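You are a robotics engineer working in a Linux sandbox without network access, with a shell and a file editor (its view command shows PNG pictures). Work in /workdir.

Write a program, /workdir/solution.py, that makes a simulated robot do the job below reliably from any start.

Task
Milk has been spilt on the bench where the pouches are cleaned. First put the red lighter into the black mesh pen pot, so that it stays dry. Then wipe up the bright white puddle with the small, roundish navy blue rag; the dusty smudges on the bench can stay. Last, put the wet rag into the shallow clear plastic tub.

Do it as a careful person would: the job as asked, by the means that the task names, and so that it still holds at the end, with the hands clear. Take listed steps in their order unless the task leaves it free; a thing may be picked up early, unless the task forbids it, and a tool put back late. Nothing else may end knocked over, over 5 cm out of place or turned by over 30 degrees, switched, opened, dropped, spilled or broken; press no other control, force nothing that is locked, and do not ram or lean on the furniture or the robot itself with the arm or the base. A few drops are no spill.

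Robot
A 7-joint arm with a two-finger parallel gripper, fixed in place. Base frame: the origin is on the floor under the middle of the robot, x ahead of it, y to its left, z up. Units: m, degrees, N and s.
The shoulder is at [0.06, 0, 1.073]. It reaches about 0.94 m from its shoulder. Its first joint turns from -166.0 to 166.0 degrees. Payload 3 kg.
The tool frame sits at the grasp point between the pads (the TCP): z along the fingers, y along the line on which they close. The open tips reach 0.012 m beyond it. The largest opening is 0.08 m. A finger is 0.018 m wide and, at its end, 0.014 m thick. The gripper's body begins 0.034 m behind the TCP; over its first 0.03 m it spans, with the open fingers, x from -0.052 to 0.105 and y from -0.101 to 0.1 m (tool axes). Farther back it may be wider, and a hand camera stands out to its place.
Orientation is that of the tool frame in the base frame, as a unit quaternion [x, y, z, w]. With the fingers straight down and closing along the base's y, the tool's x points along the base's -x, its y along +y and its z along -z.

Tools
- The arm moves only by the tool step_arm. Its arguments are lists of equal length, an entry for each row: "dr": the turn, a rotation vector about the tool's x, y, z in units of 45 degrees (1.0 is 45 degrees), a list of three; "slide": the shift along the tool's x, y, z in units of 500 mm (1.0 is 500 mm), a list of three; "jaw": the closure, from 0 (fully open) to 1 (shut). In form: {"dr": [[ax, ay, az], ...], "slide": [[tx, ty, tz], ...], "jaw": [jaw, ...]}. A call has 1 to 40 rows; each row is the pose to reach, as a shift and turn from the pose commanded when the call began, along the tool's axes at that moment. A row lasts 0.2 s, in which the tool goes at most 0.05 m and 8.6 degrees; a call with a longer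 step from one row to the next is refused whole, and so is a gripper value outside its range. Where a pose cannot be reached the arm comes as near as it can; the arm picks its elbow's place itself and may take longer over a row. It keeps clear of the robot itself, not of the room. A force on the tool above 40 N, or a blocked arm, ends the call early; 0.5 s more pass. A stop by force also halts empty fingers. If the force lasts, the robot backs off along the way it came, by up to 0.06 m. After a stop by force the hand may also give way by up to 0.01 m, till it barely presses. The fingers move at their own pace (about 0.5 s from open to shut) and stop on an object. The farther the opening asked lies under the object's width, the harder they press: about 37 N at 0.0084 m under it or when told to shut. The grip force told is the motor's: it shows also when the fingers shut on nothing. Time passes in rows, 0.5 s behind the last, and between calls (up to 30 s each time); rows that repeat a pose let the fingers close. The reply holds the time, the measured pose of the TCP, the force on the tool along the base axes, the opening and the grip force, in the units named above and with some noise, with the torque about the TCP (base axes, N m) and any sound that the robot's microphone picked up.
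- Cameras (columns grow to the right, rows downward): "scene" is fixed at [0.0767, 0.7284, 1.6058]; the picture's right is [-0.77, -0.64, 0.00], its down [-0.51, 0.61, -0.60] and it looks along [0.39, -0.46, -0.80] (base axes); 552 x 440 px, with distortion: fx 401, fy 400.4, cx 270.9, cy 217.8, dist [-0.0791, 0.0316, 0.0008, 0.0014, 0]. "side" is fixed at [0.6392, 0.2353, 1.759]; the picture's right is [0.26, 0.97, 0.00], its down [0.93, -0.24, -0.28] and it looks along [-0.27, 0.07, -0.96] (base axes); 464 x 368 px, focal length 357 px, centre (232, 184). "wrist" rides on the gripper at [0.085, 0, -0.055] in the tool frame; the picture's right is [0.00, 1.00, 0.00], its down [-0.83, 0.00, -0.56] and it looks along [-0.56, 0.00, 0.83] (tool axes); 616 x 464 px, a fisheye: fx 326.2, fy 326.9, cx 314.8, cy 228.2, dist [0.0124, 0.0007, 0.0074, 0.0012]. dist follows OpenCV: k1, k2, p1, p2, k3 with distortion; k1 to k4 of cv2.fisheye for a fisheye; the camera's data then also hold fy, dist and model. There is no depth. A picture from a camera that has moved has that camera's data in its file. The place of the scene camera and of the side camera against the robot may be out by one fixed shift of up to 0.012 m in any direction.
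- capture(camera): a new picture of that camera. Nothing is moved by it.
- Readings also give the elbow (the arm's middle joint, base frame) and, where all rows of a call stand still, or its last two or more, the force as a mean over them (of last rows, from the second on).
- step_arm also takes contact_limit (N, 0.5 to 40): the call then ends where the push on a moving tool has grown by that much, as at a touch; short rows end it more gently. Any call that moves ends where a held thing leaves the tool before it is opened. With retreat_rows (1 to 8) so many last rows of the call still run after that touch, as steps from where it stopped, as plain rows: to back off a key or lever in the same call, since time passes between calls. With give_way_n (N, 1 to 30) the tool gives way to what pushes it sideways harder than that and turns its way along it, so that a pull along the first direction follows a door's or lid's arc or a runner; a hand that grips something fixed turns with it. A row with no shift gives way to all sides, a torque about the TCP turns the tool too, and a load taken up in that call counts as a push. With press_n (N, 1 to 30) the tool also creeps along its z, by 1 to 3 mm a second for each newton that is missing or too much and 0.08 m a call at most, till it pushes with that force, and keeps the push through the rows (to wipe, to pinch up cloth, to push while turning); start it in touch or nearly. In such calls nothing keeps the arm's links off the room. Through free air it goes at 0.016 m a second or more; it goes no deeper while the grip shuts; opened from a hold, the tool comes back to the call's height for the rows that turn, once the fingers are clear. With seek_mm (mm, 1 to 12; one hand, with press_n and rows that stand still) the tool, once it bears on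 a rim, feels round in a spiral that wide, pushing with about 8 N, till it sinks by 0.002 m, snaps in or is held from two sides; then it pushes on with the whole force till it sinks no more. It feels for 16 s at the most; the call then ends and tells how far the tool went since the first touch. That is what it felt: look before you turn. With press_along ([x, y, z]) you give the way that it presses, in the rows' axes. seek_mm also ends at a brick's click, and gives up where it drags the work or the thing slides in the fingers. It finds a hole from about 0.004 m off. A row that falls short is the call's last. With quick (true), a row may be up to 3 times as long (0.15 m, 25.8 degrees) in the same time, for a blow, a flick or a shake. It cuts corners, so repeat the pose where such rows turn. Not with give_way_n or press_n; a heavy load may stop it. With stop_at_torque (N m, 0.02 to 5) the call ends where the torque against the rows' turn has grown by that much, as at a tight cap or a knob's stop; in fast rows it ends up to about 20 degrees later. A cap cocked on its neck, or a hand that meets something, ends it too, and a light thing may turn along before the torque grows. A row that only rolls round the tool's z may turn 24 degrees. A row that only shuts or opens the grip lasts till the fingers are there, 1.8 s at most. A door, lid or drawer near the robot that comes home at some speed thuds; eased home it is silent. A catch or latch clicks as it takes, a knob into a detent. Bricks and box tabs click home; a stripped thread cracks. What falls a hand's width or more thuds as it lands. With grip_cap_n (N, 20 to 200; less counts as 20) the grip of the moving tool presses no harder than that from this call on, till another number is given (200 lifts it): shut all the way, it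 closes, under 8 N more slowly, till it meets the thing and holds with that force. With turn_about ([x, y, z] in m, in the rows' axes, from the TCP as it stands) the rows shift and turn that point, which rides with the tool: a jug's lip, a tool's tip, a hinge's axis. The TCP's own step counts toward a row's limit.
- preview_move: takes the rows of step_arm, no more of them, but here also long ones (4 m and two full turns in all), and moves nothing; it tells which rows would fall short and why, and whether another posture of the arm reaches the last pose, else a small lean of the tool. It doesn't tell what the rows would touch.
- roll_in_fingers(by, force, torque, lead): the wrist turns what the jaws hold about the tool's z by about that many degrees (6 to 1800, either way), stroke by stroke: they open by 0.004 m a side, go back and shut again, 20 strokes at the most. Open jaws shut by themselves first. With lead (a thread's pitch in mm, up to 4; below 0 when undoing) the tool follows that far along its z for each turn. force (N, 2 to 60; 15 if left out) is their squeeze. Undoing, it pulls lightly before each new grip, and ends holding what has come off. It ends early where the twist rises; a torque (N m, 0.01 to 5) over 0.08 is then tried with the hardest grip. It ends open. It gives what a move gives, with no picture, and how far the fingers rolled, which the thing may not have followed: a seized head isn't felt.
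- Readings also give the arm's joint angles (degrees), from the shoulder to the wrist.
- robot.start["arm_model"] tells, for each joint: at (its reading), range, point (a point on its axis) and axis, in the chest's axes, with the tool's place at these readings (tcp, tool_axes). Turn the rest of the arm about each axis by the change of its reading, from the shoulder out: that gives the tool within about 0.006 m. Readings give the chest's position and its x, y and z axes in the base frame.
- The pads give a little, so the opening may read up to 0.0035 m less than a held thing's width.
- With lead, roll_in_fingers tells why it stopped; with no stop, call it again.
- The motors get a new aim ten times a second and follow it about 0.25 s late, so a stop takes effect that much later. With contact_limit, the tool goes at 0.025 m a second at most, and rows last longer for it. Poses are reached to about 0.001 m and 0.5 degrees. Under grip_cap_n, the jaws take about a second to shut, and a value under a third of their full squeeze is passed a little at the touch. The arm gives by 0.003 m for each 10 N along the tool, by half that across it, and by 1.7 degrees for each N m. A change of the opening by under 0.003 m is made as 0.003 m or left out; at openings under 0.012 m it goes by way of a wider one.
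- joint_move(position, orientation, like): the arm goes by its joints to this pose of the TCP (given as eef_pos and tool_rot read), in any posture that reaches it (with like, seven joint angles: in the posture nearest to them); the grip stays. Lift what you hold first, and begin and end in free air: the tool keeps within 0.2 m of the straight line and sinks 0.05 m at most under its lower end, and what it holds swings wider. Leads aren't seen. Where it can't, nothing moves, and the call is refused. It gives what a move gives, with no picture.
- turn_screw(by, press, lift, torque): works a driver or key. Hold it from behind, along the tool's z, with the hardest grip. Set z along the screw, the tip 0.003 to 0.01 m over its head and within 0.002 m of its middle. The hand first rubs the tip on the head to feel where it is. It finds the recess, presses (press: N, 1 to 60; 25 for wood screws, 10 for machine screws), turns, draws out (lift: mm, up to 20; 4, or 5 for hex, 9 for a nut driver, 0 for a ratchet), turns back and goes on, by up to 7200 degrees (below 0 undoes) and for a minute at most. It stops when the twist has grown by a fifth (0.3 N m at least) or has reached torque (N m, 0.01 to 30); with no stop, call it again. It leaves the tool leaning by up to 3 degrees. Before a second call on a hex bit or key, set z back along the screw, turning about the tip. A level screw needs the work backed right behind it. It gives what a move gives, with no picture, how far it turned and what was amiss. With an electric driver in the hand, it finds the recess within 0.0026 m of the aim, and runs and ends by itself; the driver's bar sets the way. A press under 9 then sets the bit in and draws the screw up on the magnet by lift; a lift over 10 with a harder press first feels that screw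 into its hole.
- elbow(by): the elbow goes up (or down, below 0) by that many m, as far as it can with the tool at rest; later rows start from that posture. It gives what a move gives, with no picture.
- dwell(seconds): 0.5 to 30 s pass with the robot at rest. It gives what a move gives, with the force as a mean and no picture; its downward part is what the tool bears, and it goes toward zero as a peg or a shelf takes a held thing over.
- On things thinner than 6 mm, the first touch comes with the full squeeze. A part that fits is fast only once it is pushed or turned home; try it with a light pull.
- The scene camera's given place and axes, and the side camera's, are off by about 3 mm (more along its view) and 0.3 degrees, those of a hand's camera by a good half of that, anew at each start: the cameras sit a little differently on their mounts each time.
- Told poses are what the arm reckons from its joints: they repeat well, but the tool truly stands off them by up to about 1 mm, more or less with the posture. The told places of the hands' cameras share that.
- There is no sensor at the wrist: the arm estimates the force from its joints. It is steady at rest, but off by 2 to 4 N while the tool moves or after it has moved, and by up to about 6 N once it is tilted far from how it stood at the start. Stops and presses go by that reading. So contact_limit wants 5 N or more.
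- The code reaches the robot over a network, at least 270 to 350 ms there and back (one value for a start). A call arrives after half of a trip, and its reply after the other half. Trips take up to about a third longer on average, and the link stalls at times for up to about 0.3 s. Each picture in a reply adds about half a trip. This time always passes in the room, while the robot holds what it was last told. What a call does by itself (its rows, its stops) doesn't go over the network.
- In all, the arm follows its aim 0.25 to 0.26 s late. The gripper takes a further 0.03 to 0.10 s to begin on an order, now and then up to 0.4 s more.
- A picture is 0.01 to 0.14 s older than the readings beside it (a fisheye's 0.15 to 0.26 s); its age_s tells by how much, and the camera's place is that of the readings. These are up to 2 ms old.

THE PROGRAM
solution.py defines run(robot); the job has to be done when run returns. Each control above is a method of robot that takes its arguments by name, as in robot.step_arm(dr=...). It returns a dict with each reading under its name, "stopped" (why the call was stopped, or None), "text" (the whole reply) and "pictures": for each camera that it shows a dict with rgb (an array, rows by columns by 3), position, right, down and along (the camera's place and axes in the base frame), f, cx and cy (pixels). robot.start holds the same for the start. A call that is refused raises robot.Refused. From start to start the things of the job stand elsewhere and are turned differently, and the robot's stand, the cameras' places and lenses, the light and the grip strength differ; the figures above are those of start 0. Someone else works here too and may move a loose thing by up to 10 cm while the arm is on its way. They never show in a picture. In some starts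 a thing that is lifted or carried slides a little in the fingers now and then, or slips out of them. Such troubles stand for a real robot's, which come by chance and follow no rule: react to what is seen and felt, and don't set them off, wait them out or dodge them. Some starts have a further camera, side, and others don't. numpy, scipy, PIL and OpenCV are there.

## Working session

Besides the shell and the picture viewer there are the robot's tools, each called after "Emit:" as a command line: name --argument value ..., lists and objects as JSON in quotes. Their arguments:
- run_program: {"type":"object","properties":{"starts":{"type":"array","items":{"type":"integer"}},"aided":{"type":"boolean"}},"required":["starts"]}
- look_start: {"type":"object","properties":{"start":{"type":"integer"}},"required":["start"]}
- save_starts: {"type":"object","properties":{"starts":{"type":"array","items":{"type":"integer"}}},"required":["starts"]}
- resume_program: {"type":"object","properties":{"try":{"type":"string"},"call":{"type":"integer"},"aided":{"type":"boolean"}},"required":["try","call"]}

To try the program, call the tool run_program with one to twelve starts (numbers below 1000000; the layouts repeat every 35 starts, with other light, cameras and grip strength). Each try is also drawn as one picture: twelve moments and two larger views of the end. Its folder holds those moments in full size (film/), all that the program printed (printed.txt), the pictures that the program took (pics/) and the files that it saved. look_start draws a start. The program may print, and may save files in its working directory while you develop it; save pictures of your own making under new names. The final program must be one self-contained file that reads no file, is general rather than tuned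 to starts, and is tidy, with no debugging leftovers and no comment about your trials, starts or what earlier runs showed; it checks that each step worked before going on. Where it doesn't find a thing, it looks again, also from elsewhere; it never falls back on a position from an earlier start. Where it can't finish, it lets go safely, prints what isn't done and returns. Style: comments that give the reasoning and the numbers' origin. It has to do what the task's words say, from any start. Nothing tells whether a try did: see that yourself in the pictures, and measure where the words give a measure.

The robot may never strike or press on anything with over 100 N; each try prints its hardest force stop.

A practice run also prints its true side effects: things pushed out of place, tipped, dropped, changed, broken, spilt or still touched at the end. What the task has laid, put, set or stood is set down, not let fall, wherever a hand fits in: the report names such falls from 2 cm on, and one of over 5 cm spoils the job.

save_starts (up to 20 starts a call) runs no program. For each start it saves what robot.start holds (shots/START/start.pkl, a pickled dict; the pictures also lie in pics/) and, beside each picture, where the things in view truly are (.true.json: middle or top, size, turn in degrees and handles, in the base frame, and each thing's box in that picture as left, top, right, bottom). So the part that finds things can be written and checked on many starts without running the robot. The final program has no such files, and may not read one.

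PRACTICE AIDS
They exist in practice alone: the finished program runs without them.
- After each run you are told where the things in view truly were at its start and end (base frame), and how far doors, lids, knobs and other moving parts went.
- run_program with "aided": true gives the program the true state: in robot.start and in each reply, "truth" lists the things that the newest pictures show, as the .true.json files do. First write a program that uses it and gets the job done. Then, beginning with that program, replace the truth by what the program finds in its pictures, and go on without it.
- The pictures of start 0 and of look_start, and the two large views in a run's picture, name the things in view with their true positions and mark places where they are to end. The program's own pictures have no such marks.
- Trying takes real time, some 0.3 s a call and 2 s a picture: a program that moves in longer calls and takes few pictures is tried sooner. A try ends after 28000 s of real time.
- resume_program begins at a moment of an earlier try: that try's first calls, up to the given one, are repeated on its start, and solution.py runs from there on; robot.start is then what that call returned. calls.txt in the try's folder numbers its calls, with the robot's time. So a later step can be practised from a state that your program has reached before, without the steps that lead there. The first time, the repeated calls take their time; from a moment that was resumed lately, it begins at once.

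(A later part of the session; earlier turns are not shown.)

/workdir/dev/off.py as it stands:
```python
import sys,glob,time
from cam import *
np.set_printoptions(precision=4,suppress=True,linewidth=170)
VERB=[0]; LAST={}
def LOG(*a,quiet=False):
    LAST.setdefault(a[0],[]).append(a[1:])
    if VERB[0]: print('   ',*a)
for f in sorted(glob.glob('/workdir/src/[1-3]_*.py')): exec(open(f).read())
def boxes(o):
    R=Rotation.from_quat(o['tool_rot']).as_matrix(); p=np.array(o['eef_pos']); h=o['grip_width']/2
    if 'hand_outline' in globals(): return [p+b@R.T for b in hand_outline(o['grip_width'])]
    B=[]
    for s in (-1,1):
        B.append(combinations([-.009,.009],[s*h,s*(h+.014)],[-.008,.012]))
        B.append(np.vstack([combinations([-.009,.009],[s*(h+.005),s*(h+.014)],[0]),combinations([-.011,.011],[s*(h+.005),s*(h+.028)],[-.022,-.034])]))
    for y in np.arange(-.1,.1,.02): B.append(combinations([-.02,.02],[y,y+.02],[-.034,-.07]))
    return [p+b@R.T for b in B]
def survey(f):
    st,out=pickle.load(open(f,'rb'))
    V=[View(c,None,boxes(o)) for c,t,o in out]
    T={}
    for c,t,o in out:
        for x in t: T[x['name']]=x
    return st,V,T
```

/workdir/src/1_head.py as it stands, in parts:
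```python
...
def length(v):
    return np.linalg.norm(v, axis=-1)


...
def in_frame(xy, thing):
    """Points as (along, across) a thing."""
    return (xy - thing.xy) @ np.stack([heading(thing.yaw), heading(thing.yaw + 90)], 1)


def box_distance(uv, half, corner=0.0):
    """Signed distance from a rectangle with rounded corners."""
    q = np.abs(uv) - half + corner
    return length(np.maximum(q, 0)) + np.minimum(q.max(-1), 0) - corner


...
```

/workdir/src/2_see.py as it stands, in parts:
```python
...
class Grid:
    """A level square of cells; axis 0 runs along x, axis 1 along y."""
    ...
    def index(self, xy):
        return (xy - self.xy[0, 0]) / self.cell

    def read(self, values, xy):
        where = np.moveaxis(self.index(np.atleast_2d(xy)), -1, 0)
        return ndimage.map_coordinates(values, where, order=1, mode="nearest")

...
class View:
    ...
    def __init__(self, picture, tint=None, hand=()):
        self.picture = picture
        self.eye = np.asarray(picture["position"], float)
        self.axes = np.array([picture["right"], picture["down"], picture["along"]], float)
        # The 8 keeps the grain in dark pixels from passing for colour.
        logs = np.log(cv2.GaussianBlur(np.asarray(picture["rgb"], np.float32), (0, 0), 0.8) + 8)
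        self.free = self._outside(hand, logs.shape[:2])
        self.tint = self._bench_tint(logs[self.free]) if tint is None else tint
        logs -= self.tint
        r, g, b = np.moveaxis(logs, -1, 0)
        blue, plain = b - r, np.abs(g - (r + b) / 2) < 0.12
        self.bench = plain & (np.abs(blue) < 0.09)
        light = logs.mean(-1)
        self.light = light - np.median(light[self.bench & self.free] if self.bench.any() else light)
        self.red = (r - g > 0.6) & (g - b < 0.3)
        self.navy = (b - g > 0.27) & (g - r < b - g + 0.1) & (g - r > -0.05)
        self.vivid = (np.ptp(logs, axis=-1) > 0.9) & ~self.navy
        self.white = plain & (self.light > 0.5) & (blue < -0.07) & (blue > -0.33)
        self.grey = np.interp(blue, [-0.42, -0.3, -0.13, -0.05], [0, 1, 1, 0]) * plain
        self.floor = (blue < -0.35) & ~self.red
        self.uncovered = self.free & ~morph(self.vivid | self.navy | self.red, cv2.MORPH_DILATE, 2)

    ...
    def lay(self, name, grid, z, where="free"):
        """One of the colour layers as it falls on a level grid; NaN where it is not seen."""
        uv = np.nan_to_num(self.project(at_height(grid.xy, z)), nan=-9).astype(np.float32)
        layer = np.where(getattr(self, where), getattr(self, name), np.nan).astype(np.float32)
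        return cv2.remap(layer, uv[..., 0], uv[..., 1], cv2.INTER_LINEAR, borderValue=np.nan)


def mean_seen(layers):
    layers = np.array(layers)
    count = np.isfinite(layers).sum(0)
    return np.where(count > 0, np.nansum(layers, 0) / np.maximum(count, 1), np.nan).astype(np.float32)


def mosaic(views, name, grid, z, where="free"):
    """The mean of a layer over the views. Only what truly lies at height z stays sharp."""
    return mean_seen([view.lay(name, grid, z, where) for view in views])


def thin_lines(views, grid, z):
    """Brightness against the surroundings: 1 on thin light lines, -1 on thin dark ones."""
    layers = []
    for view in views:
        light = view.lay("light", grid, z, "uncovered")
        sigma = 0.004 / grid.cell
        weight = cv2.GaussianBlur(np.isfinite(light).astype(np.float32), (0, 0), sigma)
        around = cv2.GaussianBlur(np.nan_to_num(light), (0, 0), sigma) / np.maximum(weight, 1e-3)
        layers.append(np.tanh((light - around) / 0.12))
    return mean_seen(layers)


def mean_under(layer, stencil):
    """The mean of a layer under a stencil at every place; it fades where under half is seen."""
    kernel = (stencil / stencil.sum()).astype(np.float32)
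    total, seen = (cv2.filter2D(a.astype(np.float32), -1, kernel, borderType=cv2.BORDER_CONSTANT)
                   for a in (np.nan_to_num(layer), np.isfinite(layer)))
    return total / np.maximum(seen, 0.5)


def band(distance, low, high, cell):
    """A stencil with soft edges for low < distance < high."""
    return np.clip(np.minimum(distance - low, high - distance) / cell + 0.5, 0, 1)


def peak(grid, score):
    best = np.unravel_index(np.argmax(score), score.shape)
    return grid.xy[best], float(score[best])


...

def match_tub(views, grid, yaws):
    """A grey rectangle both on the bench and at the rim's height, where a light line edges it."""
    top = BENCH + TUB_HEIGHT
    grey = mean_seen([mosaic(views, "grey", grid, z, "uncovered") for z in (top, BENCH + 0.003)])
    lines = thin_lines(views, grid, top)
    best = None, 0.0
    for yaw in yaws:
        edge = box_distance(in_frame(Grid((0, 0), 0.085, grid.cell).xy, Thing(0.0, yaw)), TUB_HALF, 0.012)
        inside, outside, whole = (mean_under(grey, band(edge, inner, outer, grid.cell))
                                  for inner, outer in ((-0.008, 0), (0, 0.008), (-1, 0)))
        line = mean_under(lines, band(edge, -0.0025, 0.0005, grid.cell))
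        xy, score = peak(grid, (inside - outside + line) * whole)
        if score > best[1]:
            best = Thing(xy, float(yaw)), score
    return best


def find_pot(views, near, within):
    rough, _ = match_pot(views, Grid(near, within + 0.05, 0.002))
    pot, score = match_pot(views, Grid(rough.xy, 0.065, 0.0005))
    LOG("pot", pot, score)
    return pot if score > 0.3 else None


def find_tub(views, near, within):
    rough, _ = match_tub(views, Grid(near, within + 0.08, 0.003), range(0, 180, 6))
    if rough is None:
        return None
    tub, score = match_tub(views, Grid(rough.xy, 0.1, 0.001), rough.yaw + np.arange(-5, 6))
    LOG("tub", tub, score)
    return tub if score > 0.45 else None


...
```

View /workdir/dev/a.png

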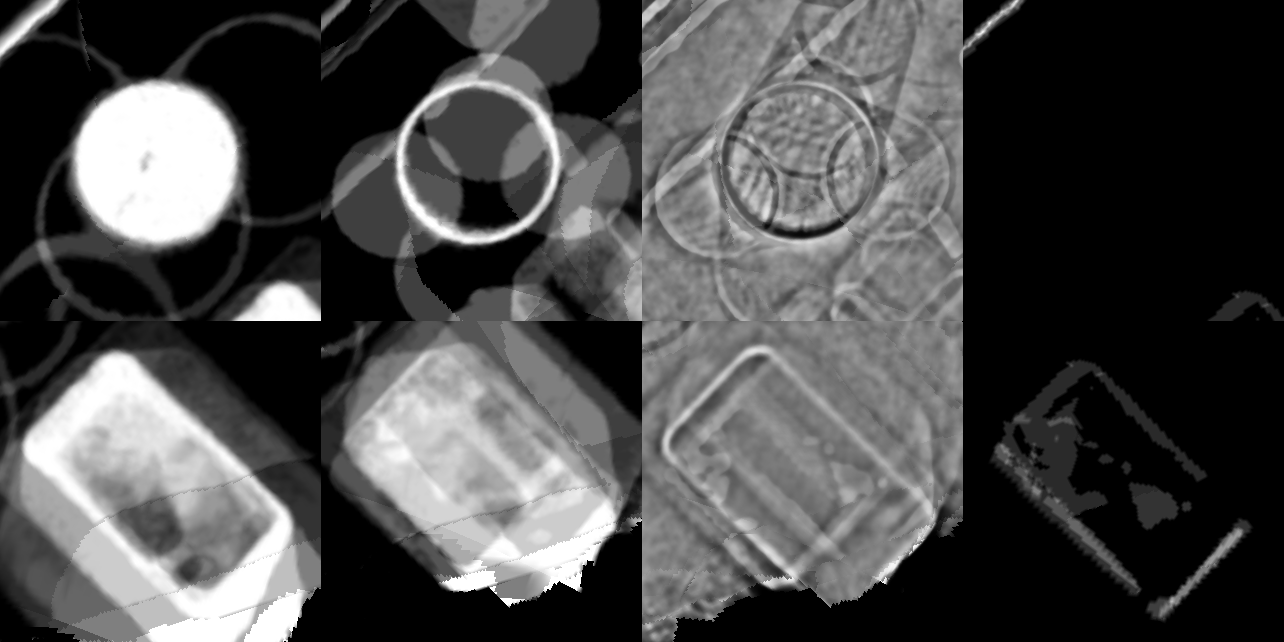

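```bash
cd /workdir/src; python3 - <<'E'
s=open('2_see.py').read()
a=s.index('def thin_lines'); b=s.index('def mean_under')
s=s[:a]+'''def outline_field(view, grid, height):
    """Arrows of length up to 1 into whatever is paler than the bench, along its outline.

    The outline of a thing with upright walls is its rim on the far side and its foot on
    the near side. Each is laid on its own level, so that they join into the ground plan.
    """
    to_eye = np.moveaxis(view.eye[:2] - grid.xy, -1, 0)
    sides = []
    for z, facing in ((BENCH + height, 1), (BENCH + 0.003, -1)):
        pale = cv2.GaussianBlur(view.lay("pale", grid, z, "uncovered"), (5, 5), 0.001 / grid.cell)
        # The tub is about 0.45 paler than the bench; a quarter of that within 2 mm is an edge.
        rise = np.array(np.gradient(pale)) * max(0.002 / grid.cell, 1) / 0.11
        size = np.hypot(*rise) + 1e-9
        sides.append(rise / size * np.tanh(size) * (facing * (rise * to_eye).sum(0) > 0))
    return np.where(np.isnan(sides).all(0), np.nan, np.nansum(sides, 0))


'''+s[b:]
a=s.index('def match_tub'); b=s.index('def find_pot')
s=s[:a]+'''def match_tub(views, grid, yaws):
    """A pale outline of the tub's shape that is grey, but not white, inside."""
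    field = mean_seen([outline_field(view, grid, TUB_HEIGHT) for view in views])
    grey = (mosaic(views, "grey", grid, BENCH + 0.003, "uncovered")
            - 0.5 * mosaic(views, "white", grid, BENCH + 0.003, "uncovered"))
    best = None, 0.0
    for yaw in yaws:
        edge = box_distance(in_frame(Grid((0, 0), 0.085, grid.cell).xy, Thing(0.0, yaw)), TUB_HALF, 0.012)
        line = np.exp(-(edge / max(grid.cell, 0.0015)) ** 2)
        outline = sum(mean_under(part, line, -slope) for part, slope in zip(field, np.gradient(edge, grid.cell)))
        xy, score = peak(grid, outline * np.clip(1.5 * mean_under(grey, edge < 0), 0, 1))
        if score > best[1]:
            best = Thing(xy, float(yaw)), score
    return best


'''+s[b:]
a=s.index('def mean_under'); b=s.index('def band')
s=s[:a]+'''def mean_under(layer, stencil, factor=1.0):
    """The mean of layer * factor under a stencil at every place; it fades where under half is seen."""
    total, seen = (cv2.filter2D(a.astype(np.float32), -1, (b / stencil.sum()).astype(np.float32),
                                borderType=cv2.BORDER_CONSTANT)
                   for a, b in ((np.nan_to_num(layer), stencil * factor), (np.isfinite(layer), stencil)))
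    return total / np.maximum(seen, 0.5)


'''+s[b:]
s=s.replace('''def peak(grid, score):
''','''def peak(grid, score):
    """The best place within the arm's reach, and its score."""
    score = score * (length(grid.xy - SHOULDER[:2]) < REACH)
''')
s=s.replace("        self.uncovered =","        self.pale = np.where(self.floor, np.nan, self.light - 1.5 * blue)\n        self.uncovered =")
s=s.replace('score > 0.45','score > 0.3')
open('2_see.py','w').write(s)
E
cd ../dev; python3 t1.py; cat > t3.py <<'E'
from off import *
# single views: true score, error, and the best false score when the thing is blanked out
for f in sorted(glob.glob('../runs/007_start*/survey.pkl')):
    st,V,T=survey(f); s=f.split('/')[2][9:]
    for n,k,fn,per in (('pen pot','pot',find_pot,1),('clear plastic tub','tub',find_tub,180)):
        s+=' | '+k
        for v in V:
            LAST.clear(); c=np.array(T[n]['centre'][:2]); fn([v],c,0.13)
            if k not in LAST: s+=' none'; continue
            t,sc=LAST[k][0]; s+=' %d:%.2f'%(length(t.xy-c)*1000,sc)
    print(s)
E
python3 t3.py
```

```text
1 pot [-0.5, 0.0] 0.56 tub ([-2.0, -1.0], 0) 0.72 li ([-1.2, 0.0], 0) 4 rag [-0. -1.] pud [-0.2754  0.0562] [0.007, 0.011, 0.033, 0.003, 0.014, 0.006, 0.001] 5.5
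10 pot [0.5, 2.0] 0.61 tub ([0.0, 2.0], 0) 0.66 li ([-0.9, 1.5], 0) 6 rag [1. 3.] pud [-0.2771  0.0565] [0.008, 0.033, 0.013, 0.0, 0.01, 0.005] 5.5
11 pot [0.0, 1.5] 0.49 tub ([1.0, -1.0], 1) 0.57 li ([0.8, -0.7], 1) 8 rag [2. 2.] pud [-0.2801  0.0567] [0.002, 0.01, 0.033, 0.005, 0.013, 0.004, 0.005] 5.7
19 pot [0.5, -2.0] 0.66 tub ([0.0, -2.0], 0) 0.55 li ([1.3, -0.7], 0) 4 rag [ 2. -1.] pud [-0.2771  0.056 ] [0.008, 0.002, 0.034, 0.012, 0.006, 0.004, 0.005] 5.6
41 pot [0.5, 1.0] 0.57 tub ([0.0, 1.0], 0) 0.73 li ([0.5, 1.0], -1) 4 rag [1. 2.] pud [-0.2767  0.0565] [0.033, 0.012, 0.007, 0.0, 0.012, 0.006, 0.005] 5.7
43 pot [-0.5, -1.5] 0.57 tub ([-2.0, -1.0], 0) 0.79 li ([-0.1, -0.7], 0) 4 rag [ 0. -1.] pud [-0.2778  0.0563] [0.003, 0.005, 0.033, 0.011, 0.013, 0.006] 5.7
44 pot [2.5, 0.5] 0.42 tub ([4.0, 0.0], 0) 0.65 li ([1.1, 1.1], 0) 6 rag [4. 2.] pud [-0.2801  0.0573] [0.002, 0.015, 0.033, 0.012, 0.005, 0.005] 5.4
49 pot [0.5, 1.5] 0.47 tub ([2.0, 2.0], 1) 0.64 li ([0.8, 3.2], -1) 4 rag [2. 5.] pud [-0.2811  0.0558] [0.005, 0.015, 0.033, 0.012, 0.003, 0.005] 5.3
5 pot [0.5, 1.0] 0.56 tub ([0.0, 1.0], 0) 0.64 li ([0.3, 1.3], 0) 6 rag [1. 3.] pud [-0.2789  0.0554] [0.008, 0.034, 0.004, 0.011, 0.012, 0.004, 0.005] 6.2
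50 pot [-0.5, -0.0] 0.56 tub ([0.0, 0.0], 0) 0.74 li ([-1.8, 0.4], 0) 8 rag [1. 1.] pud [-0.2782  0.0563] [0.009, 0.001, 0.034, 0.006, 0.013, 0.004, 0.005] 5.9
51 pot [-0.5, -1.5] 0.6 tub ([-1.0, -2.0], 0) 0.6 li ([-0.2, -1.4], 0) 7 rag [-0. -1.] pud [-0.2784  0.056 ] [0.002, 0.034, 0.006, 0.011, 0.013, 0.006] 6.4
7 pot [0.5, 2.5] 0.4 tub ([2.0, 2.0], -1) 0.66 li ([-3.4, 3.8], 0) 6 rag [1. 6.] pud [-0.2822  0.058 ] [0.033, 0.006, 0.008, 0.013, 0.0, 0.005, 0.005] 5.0
1 | pot 1:0.63 0:0.66 1:0.62 172:0.14 1:0.34 1:0.67 | tub 60:0.55 3:0.82 1:0.92 2:0.89 2:0.86 4:0.62
10 | pot 2:0.63 2:0.71 2:0.68 217:0.12 1:0.56 148:0.13 | tub 8:0.48 2:0.73 2:0.87 2:0.90 2:0.80 5:0.50
11 | pot 2:0.66 1:0.67 4:0.65 4:0.27 2:0.48 205:0.12 | tub 4:0.55 2:0.79 2:0.79 2:0.75 2:0.79 3:0.75
19 | pot 2:0.68 2:0.68 2:0.65 159:0.16 2:0.58 2:0.45 | tub 2:0.38 2:0.39 2:0.56 2:0.75 1:0.76 1:0.54
41 | pot 2:0.65 1:0.70 2:0.64 1:0.29 2:0.47 200:0.17 | tub 3:0.51 1:0.83 1:0.95 1:0.91 2:0.84 3:0.50
43 | pot 1:0.53 2:0.65 1:0.59 1:0.42 109:0.17 119:0.02 | tub 206:0.23 2:0.85 1:0.88 2:0.93 3:0.67 2:0.47
44 | pot 5:0.64 2:0.55 2:0.64 197:0.19 1:0.17 2:0.38 | tub 5:0.65 5:0.82 3:0.81 1:0.75 2:0.62 3:0.67
49 | pot 3:0.64 1:0.54 5:0.59 4:0.41 1:0.49 1:0.72 | tub 3:0.51 3:0.73 5:0.87 4:0.83 2:0.83 2:0.75
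5 | pot 2:0.65 1:0.65 2:0.66 2:0.42 1:0.50 187:0.17 | tub 36:0.37 1:0.74 2:0.85 2:0.87 1:0.82 3:0.55
50 | pot 2:0.60 0:0.66 1:0.66 1:0.46 2:0.42 160:0.08 | tub 199:0.27 1:0.76 1:0.90 1:0.88 0:0.86 8:0.39
51 | pot 2:0.68 1:0.69 1:0.62 4:0.48 3:0.56 3:0.21 | tub 2:0.48 2:0.70 1:0.65 2:0.74 3:0.82 38:0.49
7 | pot 66:0.08 3:0.50 6:0.61 2:0.63 4:0.41 6:0.15 | tub 111:0.22 3:0.67 3:0.84 2:0.67 2:0.57 4:0.35
```

View /workdir/dev/a.png

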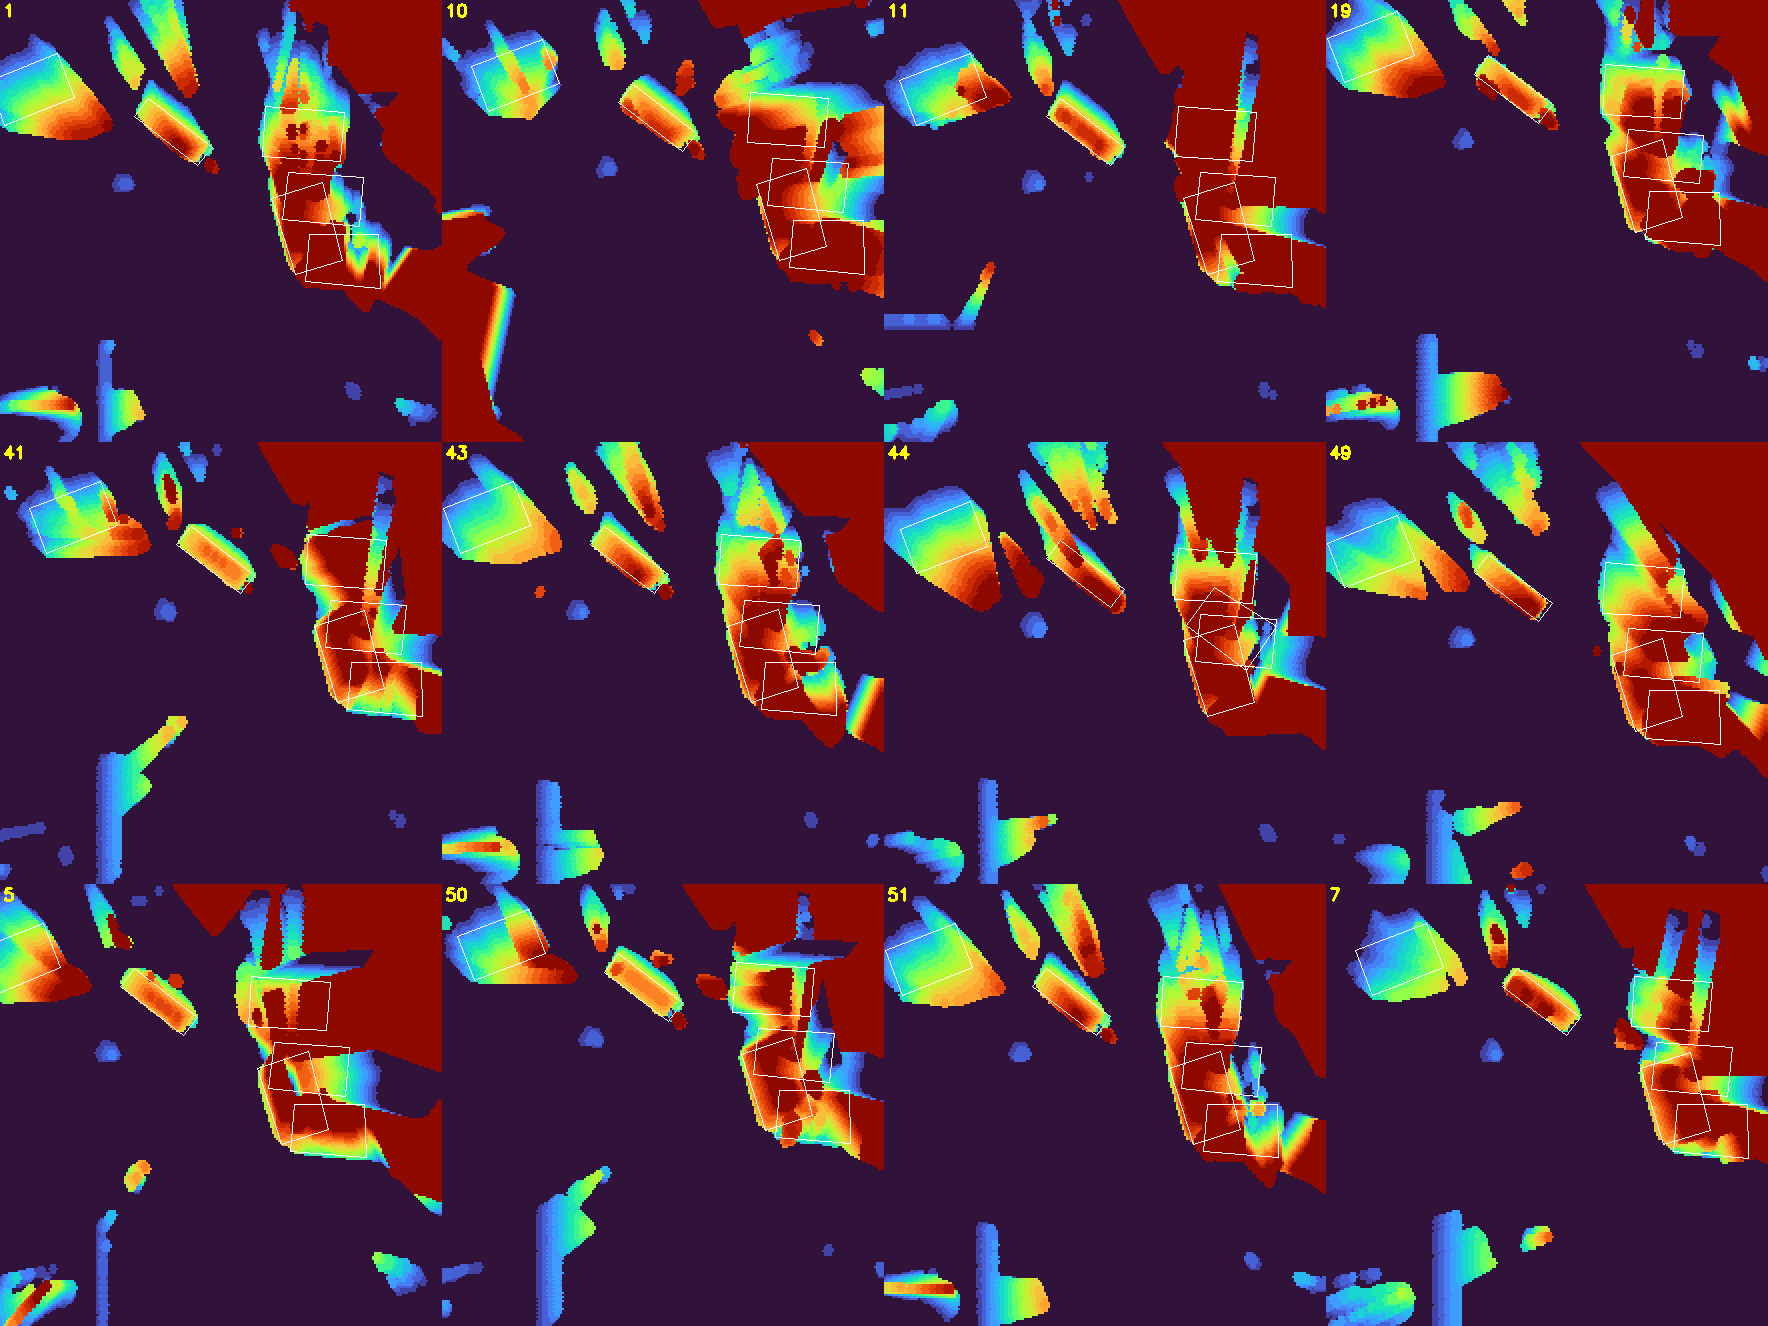

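```bash
cd /workdir; ls; ls src dev runs; cat src/1_head.py
```

```text
dev
pics
runs
shots
solution.py
src
start0
dev:
a.png
b.png
base0.py
c.png
cam.py
feat.py
mont.py
off.py
pics.py
t1.py
t2.py
t3.py

runs:
002_start0
003_start0
004_start0
005_start0
006_start0
006_start5
007_start1
007_start10
007_start11
007_start19
007_start41
007_start43
007_start44
007_start49
007_start5
007_start50
007_start51
007_start7

src:
1_head.py
2_see.py
"""Lighter into the pen pot, milk wiped up with the rag, rag into the tub.

The hand camera first surveys the bench. That gives the five things of the job and a
height map of everything else, against which every pose of the hand is checked. Each
thing is looked at again just before it is used, since it may have been moved, and each
step is checked in a new picture before the next one begins.

Units are m, degrees and N. A pose is (x, y, z, yaw, pitch, roll): with no pitch or roll
the fingers point down and the hand camera faces along yaw; a positive pitch raises the
camera's side of the hand, and roll leans the hand along the line of the jaws.
"""
from collections import namedtuple

import cv2
import numpy as np
from scipy import ndimage, sparse
from scipy.sparse.csgraph import dijkstra
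from scipy.spatial.transform import Rotation

# Sizes of the bench and of the things.
BENCH = 0.760
LIGHTER_LENGTH, LIGHTER_WIDTH, LIGHTER_THICKNESS = 0.081, 0.023, 0.012
LIGHTER_BODY = 0.066                    # the red part; the rest is the head with the gas key
POT_RADIUS, POT_HEIGHT = 0.040, 0.098
TUB_HALF, TUB_HEIGHT = np.array([0.065, 0.0375]), 0.045
RAG_RADIUS = 0.075

# The robot, from its description and its arm model.
SHOULDER = np.array([0.06, 0.0, 1.073])
UPPER_ARM, FOREARM = 0.3266, 0.3928     # shoulder to elbow, elbow to wrist
FOREARM_KINK = 12.1                     # joint 5's axis misses the elbow by this angle
WRIST_BACK, WRIST_ASIDE = 0.207, 0.088  # the wrist's centre from the TCP, along and across z
REACH = 0.94
OPENING, TIP, FINGER_HALF = 0.08, 0.012, 0.009
CAMERA_PLACE = np.array([0.085, 0.0, -0.055])
UP = np.array([0.0, 0.0, 1.0])

Thing = namedtuple("Thing", "xy yaw")


class GiveUp(Exception):
    """The job cannot go on; the message says why."""


def heading(angle):
    """Unit vector(s) in the bench's plane."""
    return np.stack([np.cos(np.radians(angle)), np.sin(np.radians(angle))], -1)


def angle_of(v):
    return np.degrees(np.arctan2(v[..., 1], v[..., 0]))


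def bearing(p):
    return angle_of(p[..., :2] - SHOULDER[:2])


def wrap(angle, period=360):
    return (angle + period / 2) % period - period / 2


def length(v):
    return np.linalg.norm(v, axis=-1)


def unit(v):
    return v / np.maximum(length(v), 1e-9)[..., None]


def at_height(xy, z):
    xy = np.asarray(xy, float)
    return np.concatenate([xy, np.full(xy.shape[:-1] + (1,), z)], -1)


def in_frame(xy, thing):
    """Points as (along, across) a thing."""
    return (xy - thing.xy) @ np.stack([heading(thing.yaw), heading(thing.yaw + 90)], 1)


def box_distance(uv, half, corner=0.0):
    """Signed distance from a rectangle with rounded corners."""
    q = np.abs(uv) - half + corner
    return length(np.maximum(q, 0)) + np.minimum(q.max(-1), 0) - corner


def combinations(*values):
    """One row for each combination of the values."""
    return np.stack(np.meshgrid(*values, indexing="ij"), -1).reshape(-1, len(values)).astype(float)


def disc(radius):
    return cv2.getStructuringElement(cv2.MORPH_ELLIPSE, (2 * int(radius) + 1,) * 2)


def morph(mask, operation, radius):
    return cv2.morphologyEx(mask.astype(np.uint8), operation, disc(radius)) > 0
```

```bash
cd /workdir; cat src/2_see.py
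```

```text
# ---------------------------------------------------------------------------- pictures

class Grid:
    """A level square of cells; axis 0 runs along x, axis 1 along y."""

    def __init__(self, centre, half, cell):
        ticks = np.arange(-round(half / cell), round(half / cell) + 1) * cell
        self.cell = cell
        self.xy = np.stack(np.meshgrid(centre[0] + ticks, centre[1] + ticks, indexing="ij"), -1)

    def index(self, xy):
        return (xy - self.xy[0, 0]) / self.cell

    def read(self, values, xy):
        where = np.moveaxis(self.index(np.atleast_2d(xy)), -1, 0)
        return ndimage.map_coordinates(values, where, order=1, mode="nearest")

    def blobs(self, mask, least_area):
        """The connected parts of a mask, the largest first."""
        labels, _ = ndimage.label(mask)
        areas = np.bincount(labels.ravel())[1:] * self.cell ** 2
        return [labels == k + 1 for k in np.argsort(-areas) if areas[k] >= least_area]

    def depth(self, mask):
        """How far each cell lies inside a mask."""
        return ndimage.distance_transform_edt(np.pad(mask, 1))[1:-1, 1:-1] * self.cell


class View:
    """A picture with its camera, sorted into colours.

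    Colours are log ratios taken against the bench's own blue-grey, which cancels the
    exposure and the colour cast. Against it, neutral things (tub, pot, milk) have a
    blue-to-red ratio of about -0.16, the bench 0 +- 0.04 and the brown floor -0.55.
    """

    def __init__(self, picture, tint=None, hand=()):
        self.picture = picture
        self.eye = np.asarray(picture["position"], float)
        self.axes = np.array([picture["right"], picture["down"], picture["along"]], float)
        # The 8 keeps the grain in dark pixels from passing for colour.
        logs = np.log(cv2.GaussianBlur(np.asarray(picture["rgb"], np.float32), (0, 0), 0.8) + 8)
        self.free = self._outside(hand, logs.shape[:2])
        self.tint = self._bench_tint(logs[self.free]) if tint is None else tint
        logs -= self.tint
        r, g, b = np.moveaxis(logs, -1, 0)
        blue, plain = b - r, np.abs(g - (r + b) / 2) < 0.12
        self.bench = plain & (np.abs(blue) < 0.09)
        light = logs.mean(-1)
        self.light = light - np.median(light[self.bench & self.free] if self.bench.any() else light)
        self.red = (r - g > 0.6) & (g - b < 0.3)
        self.navy = (b - g > 0.27) & (g - r < b - g + 0.1) & (g - r > -0.05)
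        self.vivid = (np.ptp(logs, axis=-1) > 0.9) & ~self.navy
        self.white = plain & (self.light > 0.5) & (blue < -0.07) & (blue > -0.33)
        self.grey = np.interp(blue, [-0.42, -0.3, -0.13, -0.05], [0, 1, 1, 0]) * plain
        self.floor = (blue < -0.35) & ~self.red
        self.pale = np.where(self.floor, np.nan, self.light - 1.5 * blue)
        self.uncovered = self.free & ~morph(self.vivid | self.navy | self.red, cv2.MORPH_DILATE, 2)

    def _outside(self, hand, shape):
        """The pixels that the hand's own parts (boxes given by their points) leave free."""
        covered = np.zeros(shape, np.uint8)
        for part in hand:
            uv = self.project(part)
            uv = uv[np.isfinite(uv[:, 0])]
            if len(uv) > 2:
                cv2.fillConvexPoly(covered, cv2.convexHull(uv.astype(np.int32)), 1)
        return ~morph(covered, cv2.MORPH_DILATE, 9)

    @staticmethod
    def _bench_tint(logs):
        """The commonest greyish colour that is not brown."""
        blue = logs[:, 2] - logs[:, 0]
        greyish = (np.abs(logs[:, 1] - logs.mean(1)) < 0.1) & (np.abs(logs[:, 1] - np.log(90)) < 0.6)
        counts, edges = np.histogram(blue[greyish], 60, (0.0, 0.6))
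        mode = edges[np.argmax(ndimage.gaussian_filter1d(counts.astype(float), 3))] + 0.005
        chosen = logs[greyish & (np.abs(blue - mode) < 0.06)]
        if not len(chosen):
            return np.zeros(3, np.float32)
        return (chosen - chosen.mean(1, keepdims=True)).mean(0)

    def project(self, points):
        """Pixels of points in the base frame, by OpenCV's lens models; NaN out of sight."""
        c = self.picture
        x, y, z = np.moveaxis((points - self.eye) @ self.axes.T, -1, 0)
        k = c.get("dist", np.zeros(5))
        off_axis = np.arctan2(np.hypot(x, y), z)
        if c.get("model") == "fisheye":
            t = off_axis ** 2
            scale = off_axis * (1 + t * (k[0] + t * (k[1] + t * (k[2] + t * k[3]))))
            scale = np.where(off_axis < 1.4, scale / (np.hypot(x, y) + 1e-12), np.nan)
            u, v = x * scale, y * scale
        else:
            z = np.where(off_axis < 0.9, z, np.nan)
            x, y = x / z, y / z
            t = x * x + y * y
            scale = 1 + t * (k[0] + t * (k[1] + t * k[4]))
            u = x * scale + 2 * k[2] * x * y + k[3] * (t + 2 * x * x)
            v = y * scale + 2 * k[3] * x * y + k[2] * (t + 2 * y * y)
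        return np.stack([c["cx"] + c["f"] * u, c["cy"] + c.get("fy", c["f"]) * v], -1)

    def lay(self, name, grid, z, where="free"):
        """One of the colour layers as it falls on a level grid; NaN where it is not seen."""
        uv = np.nan_to_num(self.project(at_height(grid.xy, z)), nan=-9).astype(np.float32)
        layer = np.where(getattr(self, where), getattr(self, name), np.nan).astype(np.float32)
        return cv2.remap(layer, uv[..., 0], uv[..., 1], cv2.INTER_LINEAR, borderValue=np.nan)


def mean_seen(layers):
    layers = np.array(layers)
    count = np.isfinite(layers).sum(0)
    return np.where(count > 0, np.nansum(layers, 0) / np.maximum(count, 1), np.nan).astype(np.float32)


def mosaic(views, name, grid, z, where="free"):
    """The mean of a layer over the views. Only what truly lies at height z stays sharp."""
    return mean_seen([view.lay(name, grid, z, where) for view in views])


def outline_field(view, grid, height):
    """Arrows of length up to 1 into whatever is paler than the bench, along its outline.

    The outline of a thing with upright walls is its rim on the far side and its foot on
    the near side. Each is laid on its own level, so that they join into the ground plan.
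    """
    to_eye = np.moveaxis(view.eye[:2] - grid.xy, -1, 0)
    sides = []
    for z, facing in ((BENCH + height, 1), (BENCH + 0.003, -1)):
        pale = cv2.GaussianBlur(view.lay("pale", grid, z, "uncovered"), (5, 5), 0.001 / grid.cell)
        # The tub is about 0.45 paler than the bench; a quarter of that within 2 mm is an edge.
        rise = np.array(np.gradient(pale)) * max(0.002 / grid.cell, 1) / 0.11
        size = np.hypot(*rise) + 1e-9
        sides.append(rise / size * np.tanh(size) * (facing * (rise * to_eye).sum(0) > 0))
    return np.where(np.isnan(sides).all(0), np.nan, np.nansum(sides, 0))


def mean_under(layer, stencil, factor=1.0):
    """The mean of layer * factor under a stencil at every place; it fades where under half is seen."""
    total, seen = (cv2.filter2D(a.astype(np.float32), -1, (b / stencil.sum()).astype(np.float32),
                                borderType=cv2.BORDER_CONSTANT)
                   for a, b in ((np.nan_to_num(layer), stencil * factor), (np.isfinite(layer), stencil)))
    return total / np.maximum(seen, 0.5)


def band(distance, low, high, cell):
    """A stencil with soft edges for low < distance < high."""
    return np.clip(np.minimum(distance - low, high - distance) / cell + 0.5, 0, 1)


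def peak(grid, score):
    """The best place within the arm's reach, and its score."""
    score = score * (length(grid.xy - SHOULDER[:2]) < REACH)
    best = np.unravel_index(np.argmax(score), score.shape)
    return grid.xy[best], float(score[best])


# ---------------------------------------------------------------------------- the things

def match_pot(views, grid):
    """A grey disc on the bench with a thin grey ring straight above it, at the rim's height."""
    edge = length(Grid((0, 0), 0.055, grid.cell).xy) - POT_RADIUS
    low, high = (mosaic(views, "grey", grid, z, "uncovered")
                 for z in (BENCH + 0.003, BENCH + POT_HEIGHT - 0.003))
    low -= mosaic(views, "white", grid, BENCH + 0.003, "uncovered")

    def ring(layer, inner, outer):
        return mean_under(layer, band(edge, inner, outer, grid.cell))

    base = ring(low, -0.01, 0.001) - ring(low, 0.001, 0.009)
    rim = ring(high, -0.003, 0.0005) - (ring(high, 0.002, 0.006) + ring(high, -0.009, -0.005)) / 2
    xy, score = peak(grid, np.sqrt(np.maximum(base, 0) * np.maximum(rim, 0)))
    return Thing(xy, 0.0), score


def match_tub(views, grid, yaws):
    """A pale outline of the tub's shape that is grey, but not white, inside."""
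    field = mean_seen([outline_field(view, grid, TUB_HEIGHT) for view in views])
    grey = (mosaic(views, "grey", grid, BENCH + 0.003, "uncovered")
            - 0.5 * mosaic(views, "white", grid, BENCH + 0.003, "uncovered"))
    best = None, 0.0
    for yaw in yaws:
        edge = box_distance(in_frame(Grid((0, 0), 0.085, grid.cell).xy, Thing(0.0, yaw)), TUB_HALF, 0.012)
        line = np.exp(-(edge / max(grid.cell, 0.0015)) ** 2)
        outline = sum(mean_under(part, line, -slope) for part, slope in zip(field, np.gradient(edge, grid.cell)))
        xy, score = peak(grid, outline * np.clip(1.5 * mean_under(grey, edge < 0), 0, 1))
        if score > best[1]:
            best = Thing(xy, float(yaw)), score
    return best


def find_pot(views, near, within):
    rough, _ = match_pot(views, Grid(near, within + 0.05, 0.002))
    pot, score = match_pot(views, Grid(rough.xy, 0.065, 0.0005))
    LOG("pot", pot, score)
    return pot if score > 0.3 else None


def find_tub(views, near, within):
    rough, _ = match_tub(views, Grid(near, within + 0.08, 0.003), range(0, 180, 6))
    if rough is None:
        return None
    tub, score = match_tub(views, Grid(rough.xy, 0.1, 0.001), rough.yaw + np.arange(-5, 6))
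    LOG("tub", tub, score)
    return tub if score > 0.3 else None


def lighters_in(view, grid):
    """Red bars of the lighter's size, each with its yaw from the head to the foot."""
    z = BENCH + LIGHTER_THICKNESS / 2
    red, light, bench = (view.lay(name, grid, z) for name in ("red", "light", "bench"))
    hidden = morph(np.isnan(red), cv2.MORPH_DILATE, 2)
    for blob in grid.blobs(morph(red > 0.5, cv2.MORPH_CLOSE, 0.003 / grid.cell), 3e-4):
        centre, sides, yaw = cv2.minAreaRect(grid.xy[blob].astype(np.float32) * 1000)
        centre, sides = np.array(centre) / 1000, np.array(sides) / 1000
        # Seen aslant, the red flanks add up to about a thickness to either side's length.
        if hidden[blob].any() or not (0.058 < sides.max() < 0.086 and 0.01 < sides.min() < 0.04):
            continue
        yaw += 90 * (sides[1] > sides[0])
        # The head, half black and half bright metal, is the end where no even bench follows.
        patch = combinations(sides.max() / 2 + np.linspace(0.003, 0.01, 4), np.linspace(-0.008, 0.008, 7))
        uneven = []
        for way in (yaw, yaw + 180):
            xy = centre + patch @ heading(np.array([way, way + 90]))
            uneven.append(np.nan_to_num(grid.read(light, xy).std() - 0.3 * grid.read(bench, xy).mean()))
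        yaw += 180 * (uneven[0] > uneven[1])
        LOG("bar", centre, sides, uneven, quiet=True)
        yield Thing(centre - heading(yaw) * (LIGHTER_LENGTH - LIGHTER_BODY) / 2, wrap(yaw))


def find_lighter(views, near, within):
    """The bar that most views agree on; a red stripe higher up shifts from view to view."""
    grid = Grid(near, within + 0.05, 0.0007 if within < 0.2 else 0.0015)
    seen = [(bar, view) for view in views for bar in lighters_in(view, grid)]

    def merit(item):
        bar, view = item
        return sum(length(bar.xy - other.xy) < 0.01 for other, _ in seen) - length(bar.xy - view.eye[:2])

    return max(seen, key=merit)[0] if seen else None


def find_rag(views, near, within):
    """The points of the largest navy patch within the arm's reach."""
    grid = Grid(near, within + RAG_RADIUS, 0.003)
    layers = [np.where(view.lay("vivid", grid, BENCH) > 0.5, np.nan, view.lay("navy", grid, BENCH + 0.003))
              for view in views]
    navy = morph(mean_seen(layers) > 0.55, cv2.MORPH_OPEN, 2)
    for blob in grid.blobs(navy, 12e-4):
        if length(grid.xy[blob].mean(0) - SHOULDER[:2]) < REACH:
            return grid.xy[blob]
    return None


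def find_puddle(views, near, within, tub):
    """The points of the widest solid white patch that has bare bench round it.

    Dust is speckled and lets the bench's blue through, chalk is narrow, and the glare
    in the tub and the white cloths further back are not ringed by bench.
    """
    grid = Grid(near, within, 0.002)
    white, bench = mosaic(views, "white", grid, BENCH, "uncovered"), mosaic(views, "bench", grid, BENCH, "uncovered")
    best, widest = None, 0.012
    for blob in grid.blobs(white > 0.6, 6e-4):
        points = grid.xy[blob]
        ring = morph(blob, cv2.MORPH_DILATE, 8) & ~morph(blob, cv2.MORPH_DILATE, 3)
        width = grid.depth(blob).max() * np.nan_to_num(bench[ring]).mean()
        LOG("white", points.mean(0), len(points) * 4e-2, width, quiet=True)
        if (width > widest and np.ptp(points, axis=0).max() < 0.16
                and length(points.mean(0) - SHOULDER[:2]) < 0.85
                and box_distance(in_frame(points.mean(0), tub), TUB_HALF) > 0):
            best, widest = points, width
    return best


def carve_heights(views, grid):
    """How high the other things stand over each cell.

    A point is empty if some view sees bench or floor through it. What is left is a hull
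    round the pouches and bottles that errs on the large side. 0.22 m is above them all.
    """
    for view in views:
        solid = morph(view.vivid, cv2.MORPH_OPEN, 1)
        # Stripes, zips and windows are grey like the bench, but lie between coloured cloth.
        solid = ndimage.binary_fill_holes(morph(solid, cv2.MORPH_CLOSE, 0.02 * view.picture["f"] / (view.eye[2] - BENCH)))
        view.solid = solid | (view.light < -0.95) | (view.light > 0.65)
    heights = np.zeros(grid.xy.shape[:2])
    for height in np.arange(0.01, 0.22, 0.01):
        solid = np.array([view.lay("solid", grid, BENCH + height) for view in views])
        # A point that no view shows counts as taken only if the one under it is.
        taken = ~(solid < 0.5).any(0) & (((solid >= 0.5).sum(0) > 1) | (heights > height - 0.011))
        heights[taken] = height + 0.005
    return ndimage.grey_opening(heights, footprint=disc(0.013 / grid.cell))
```

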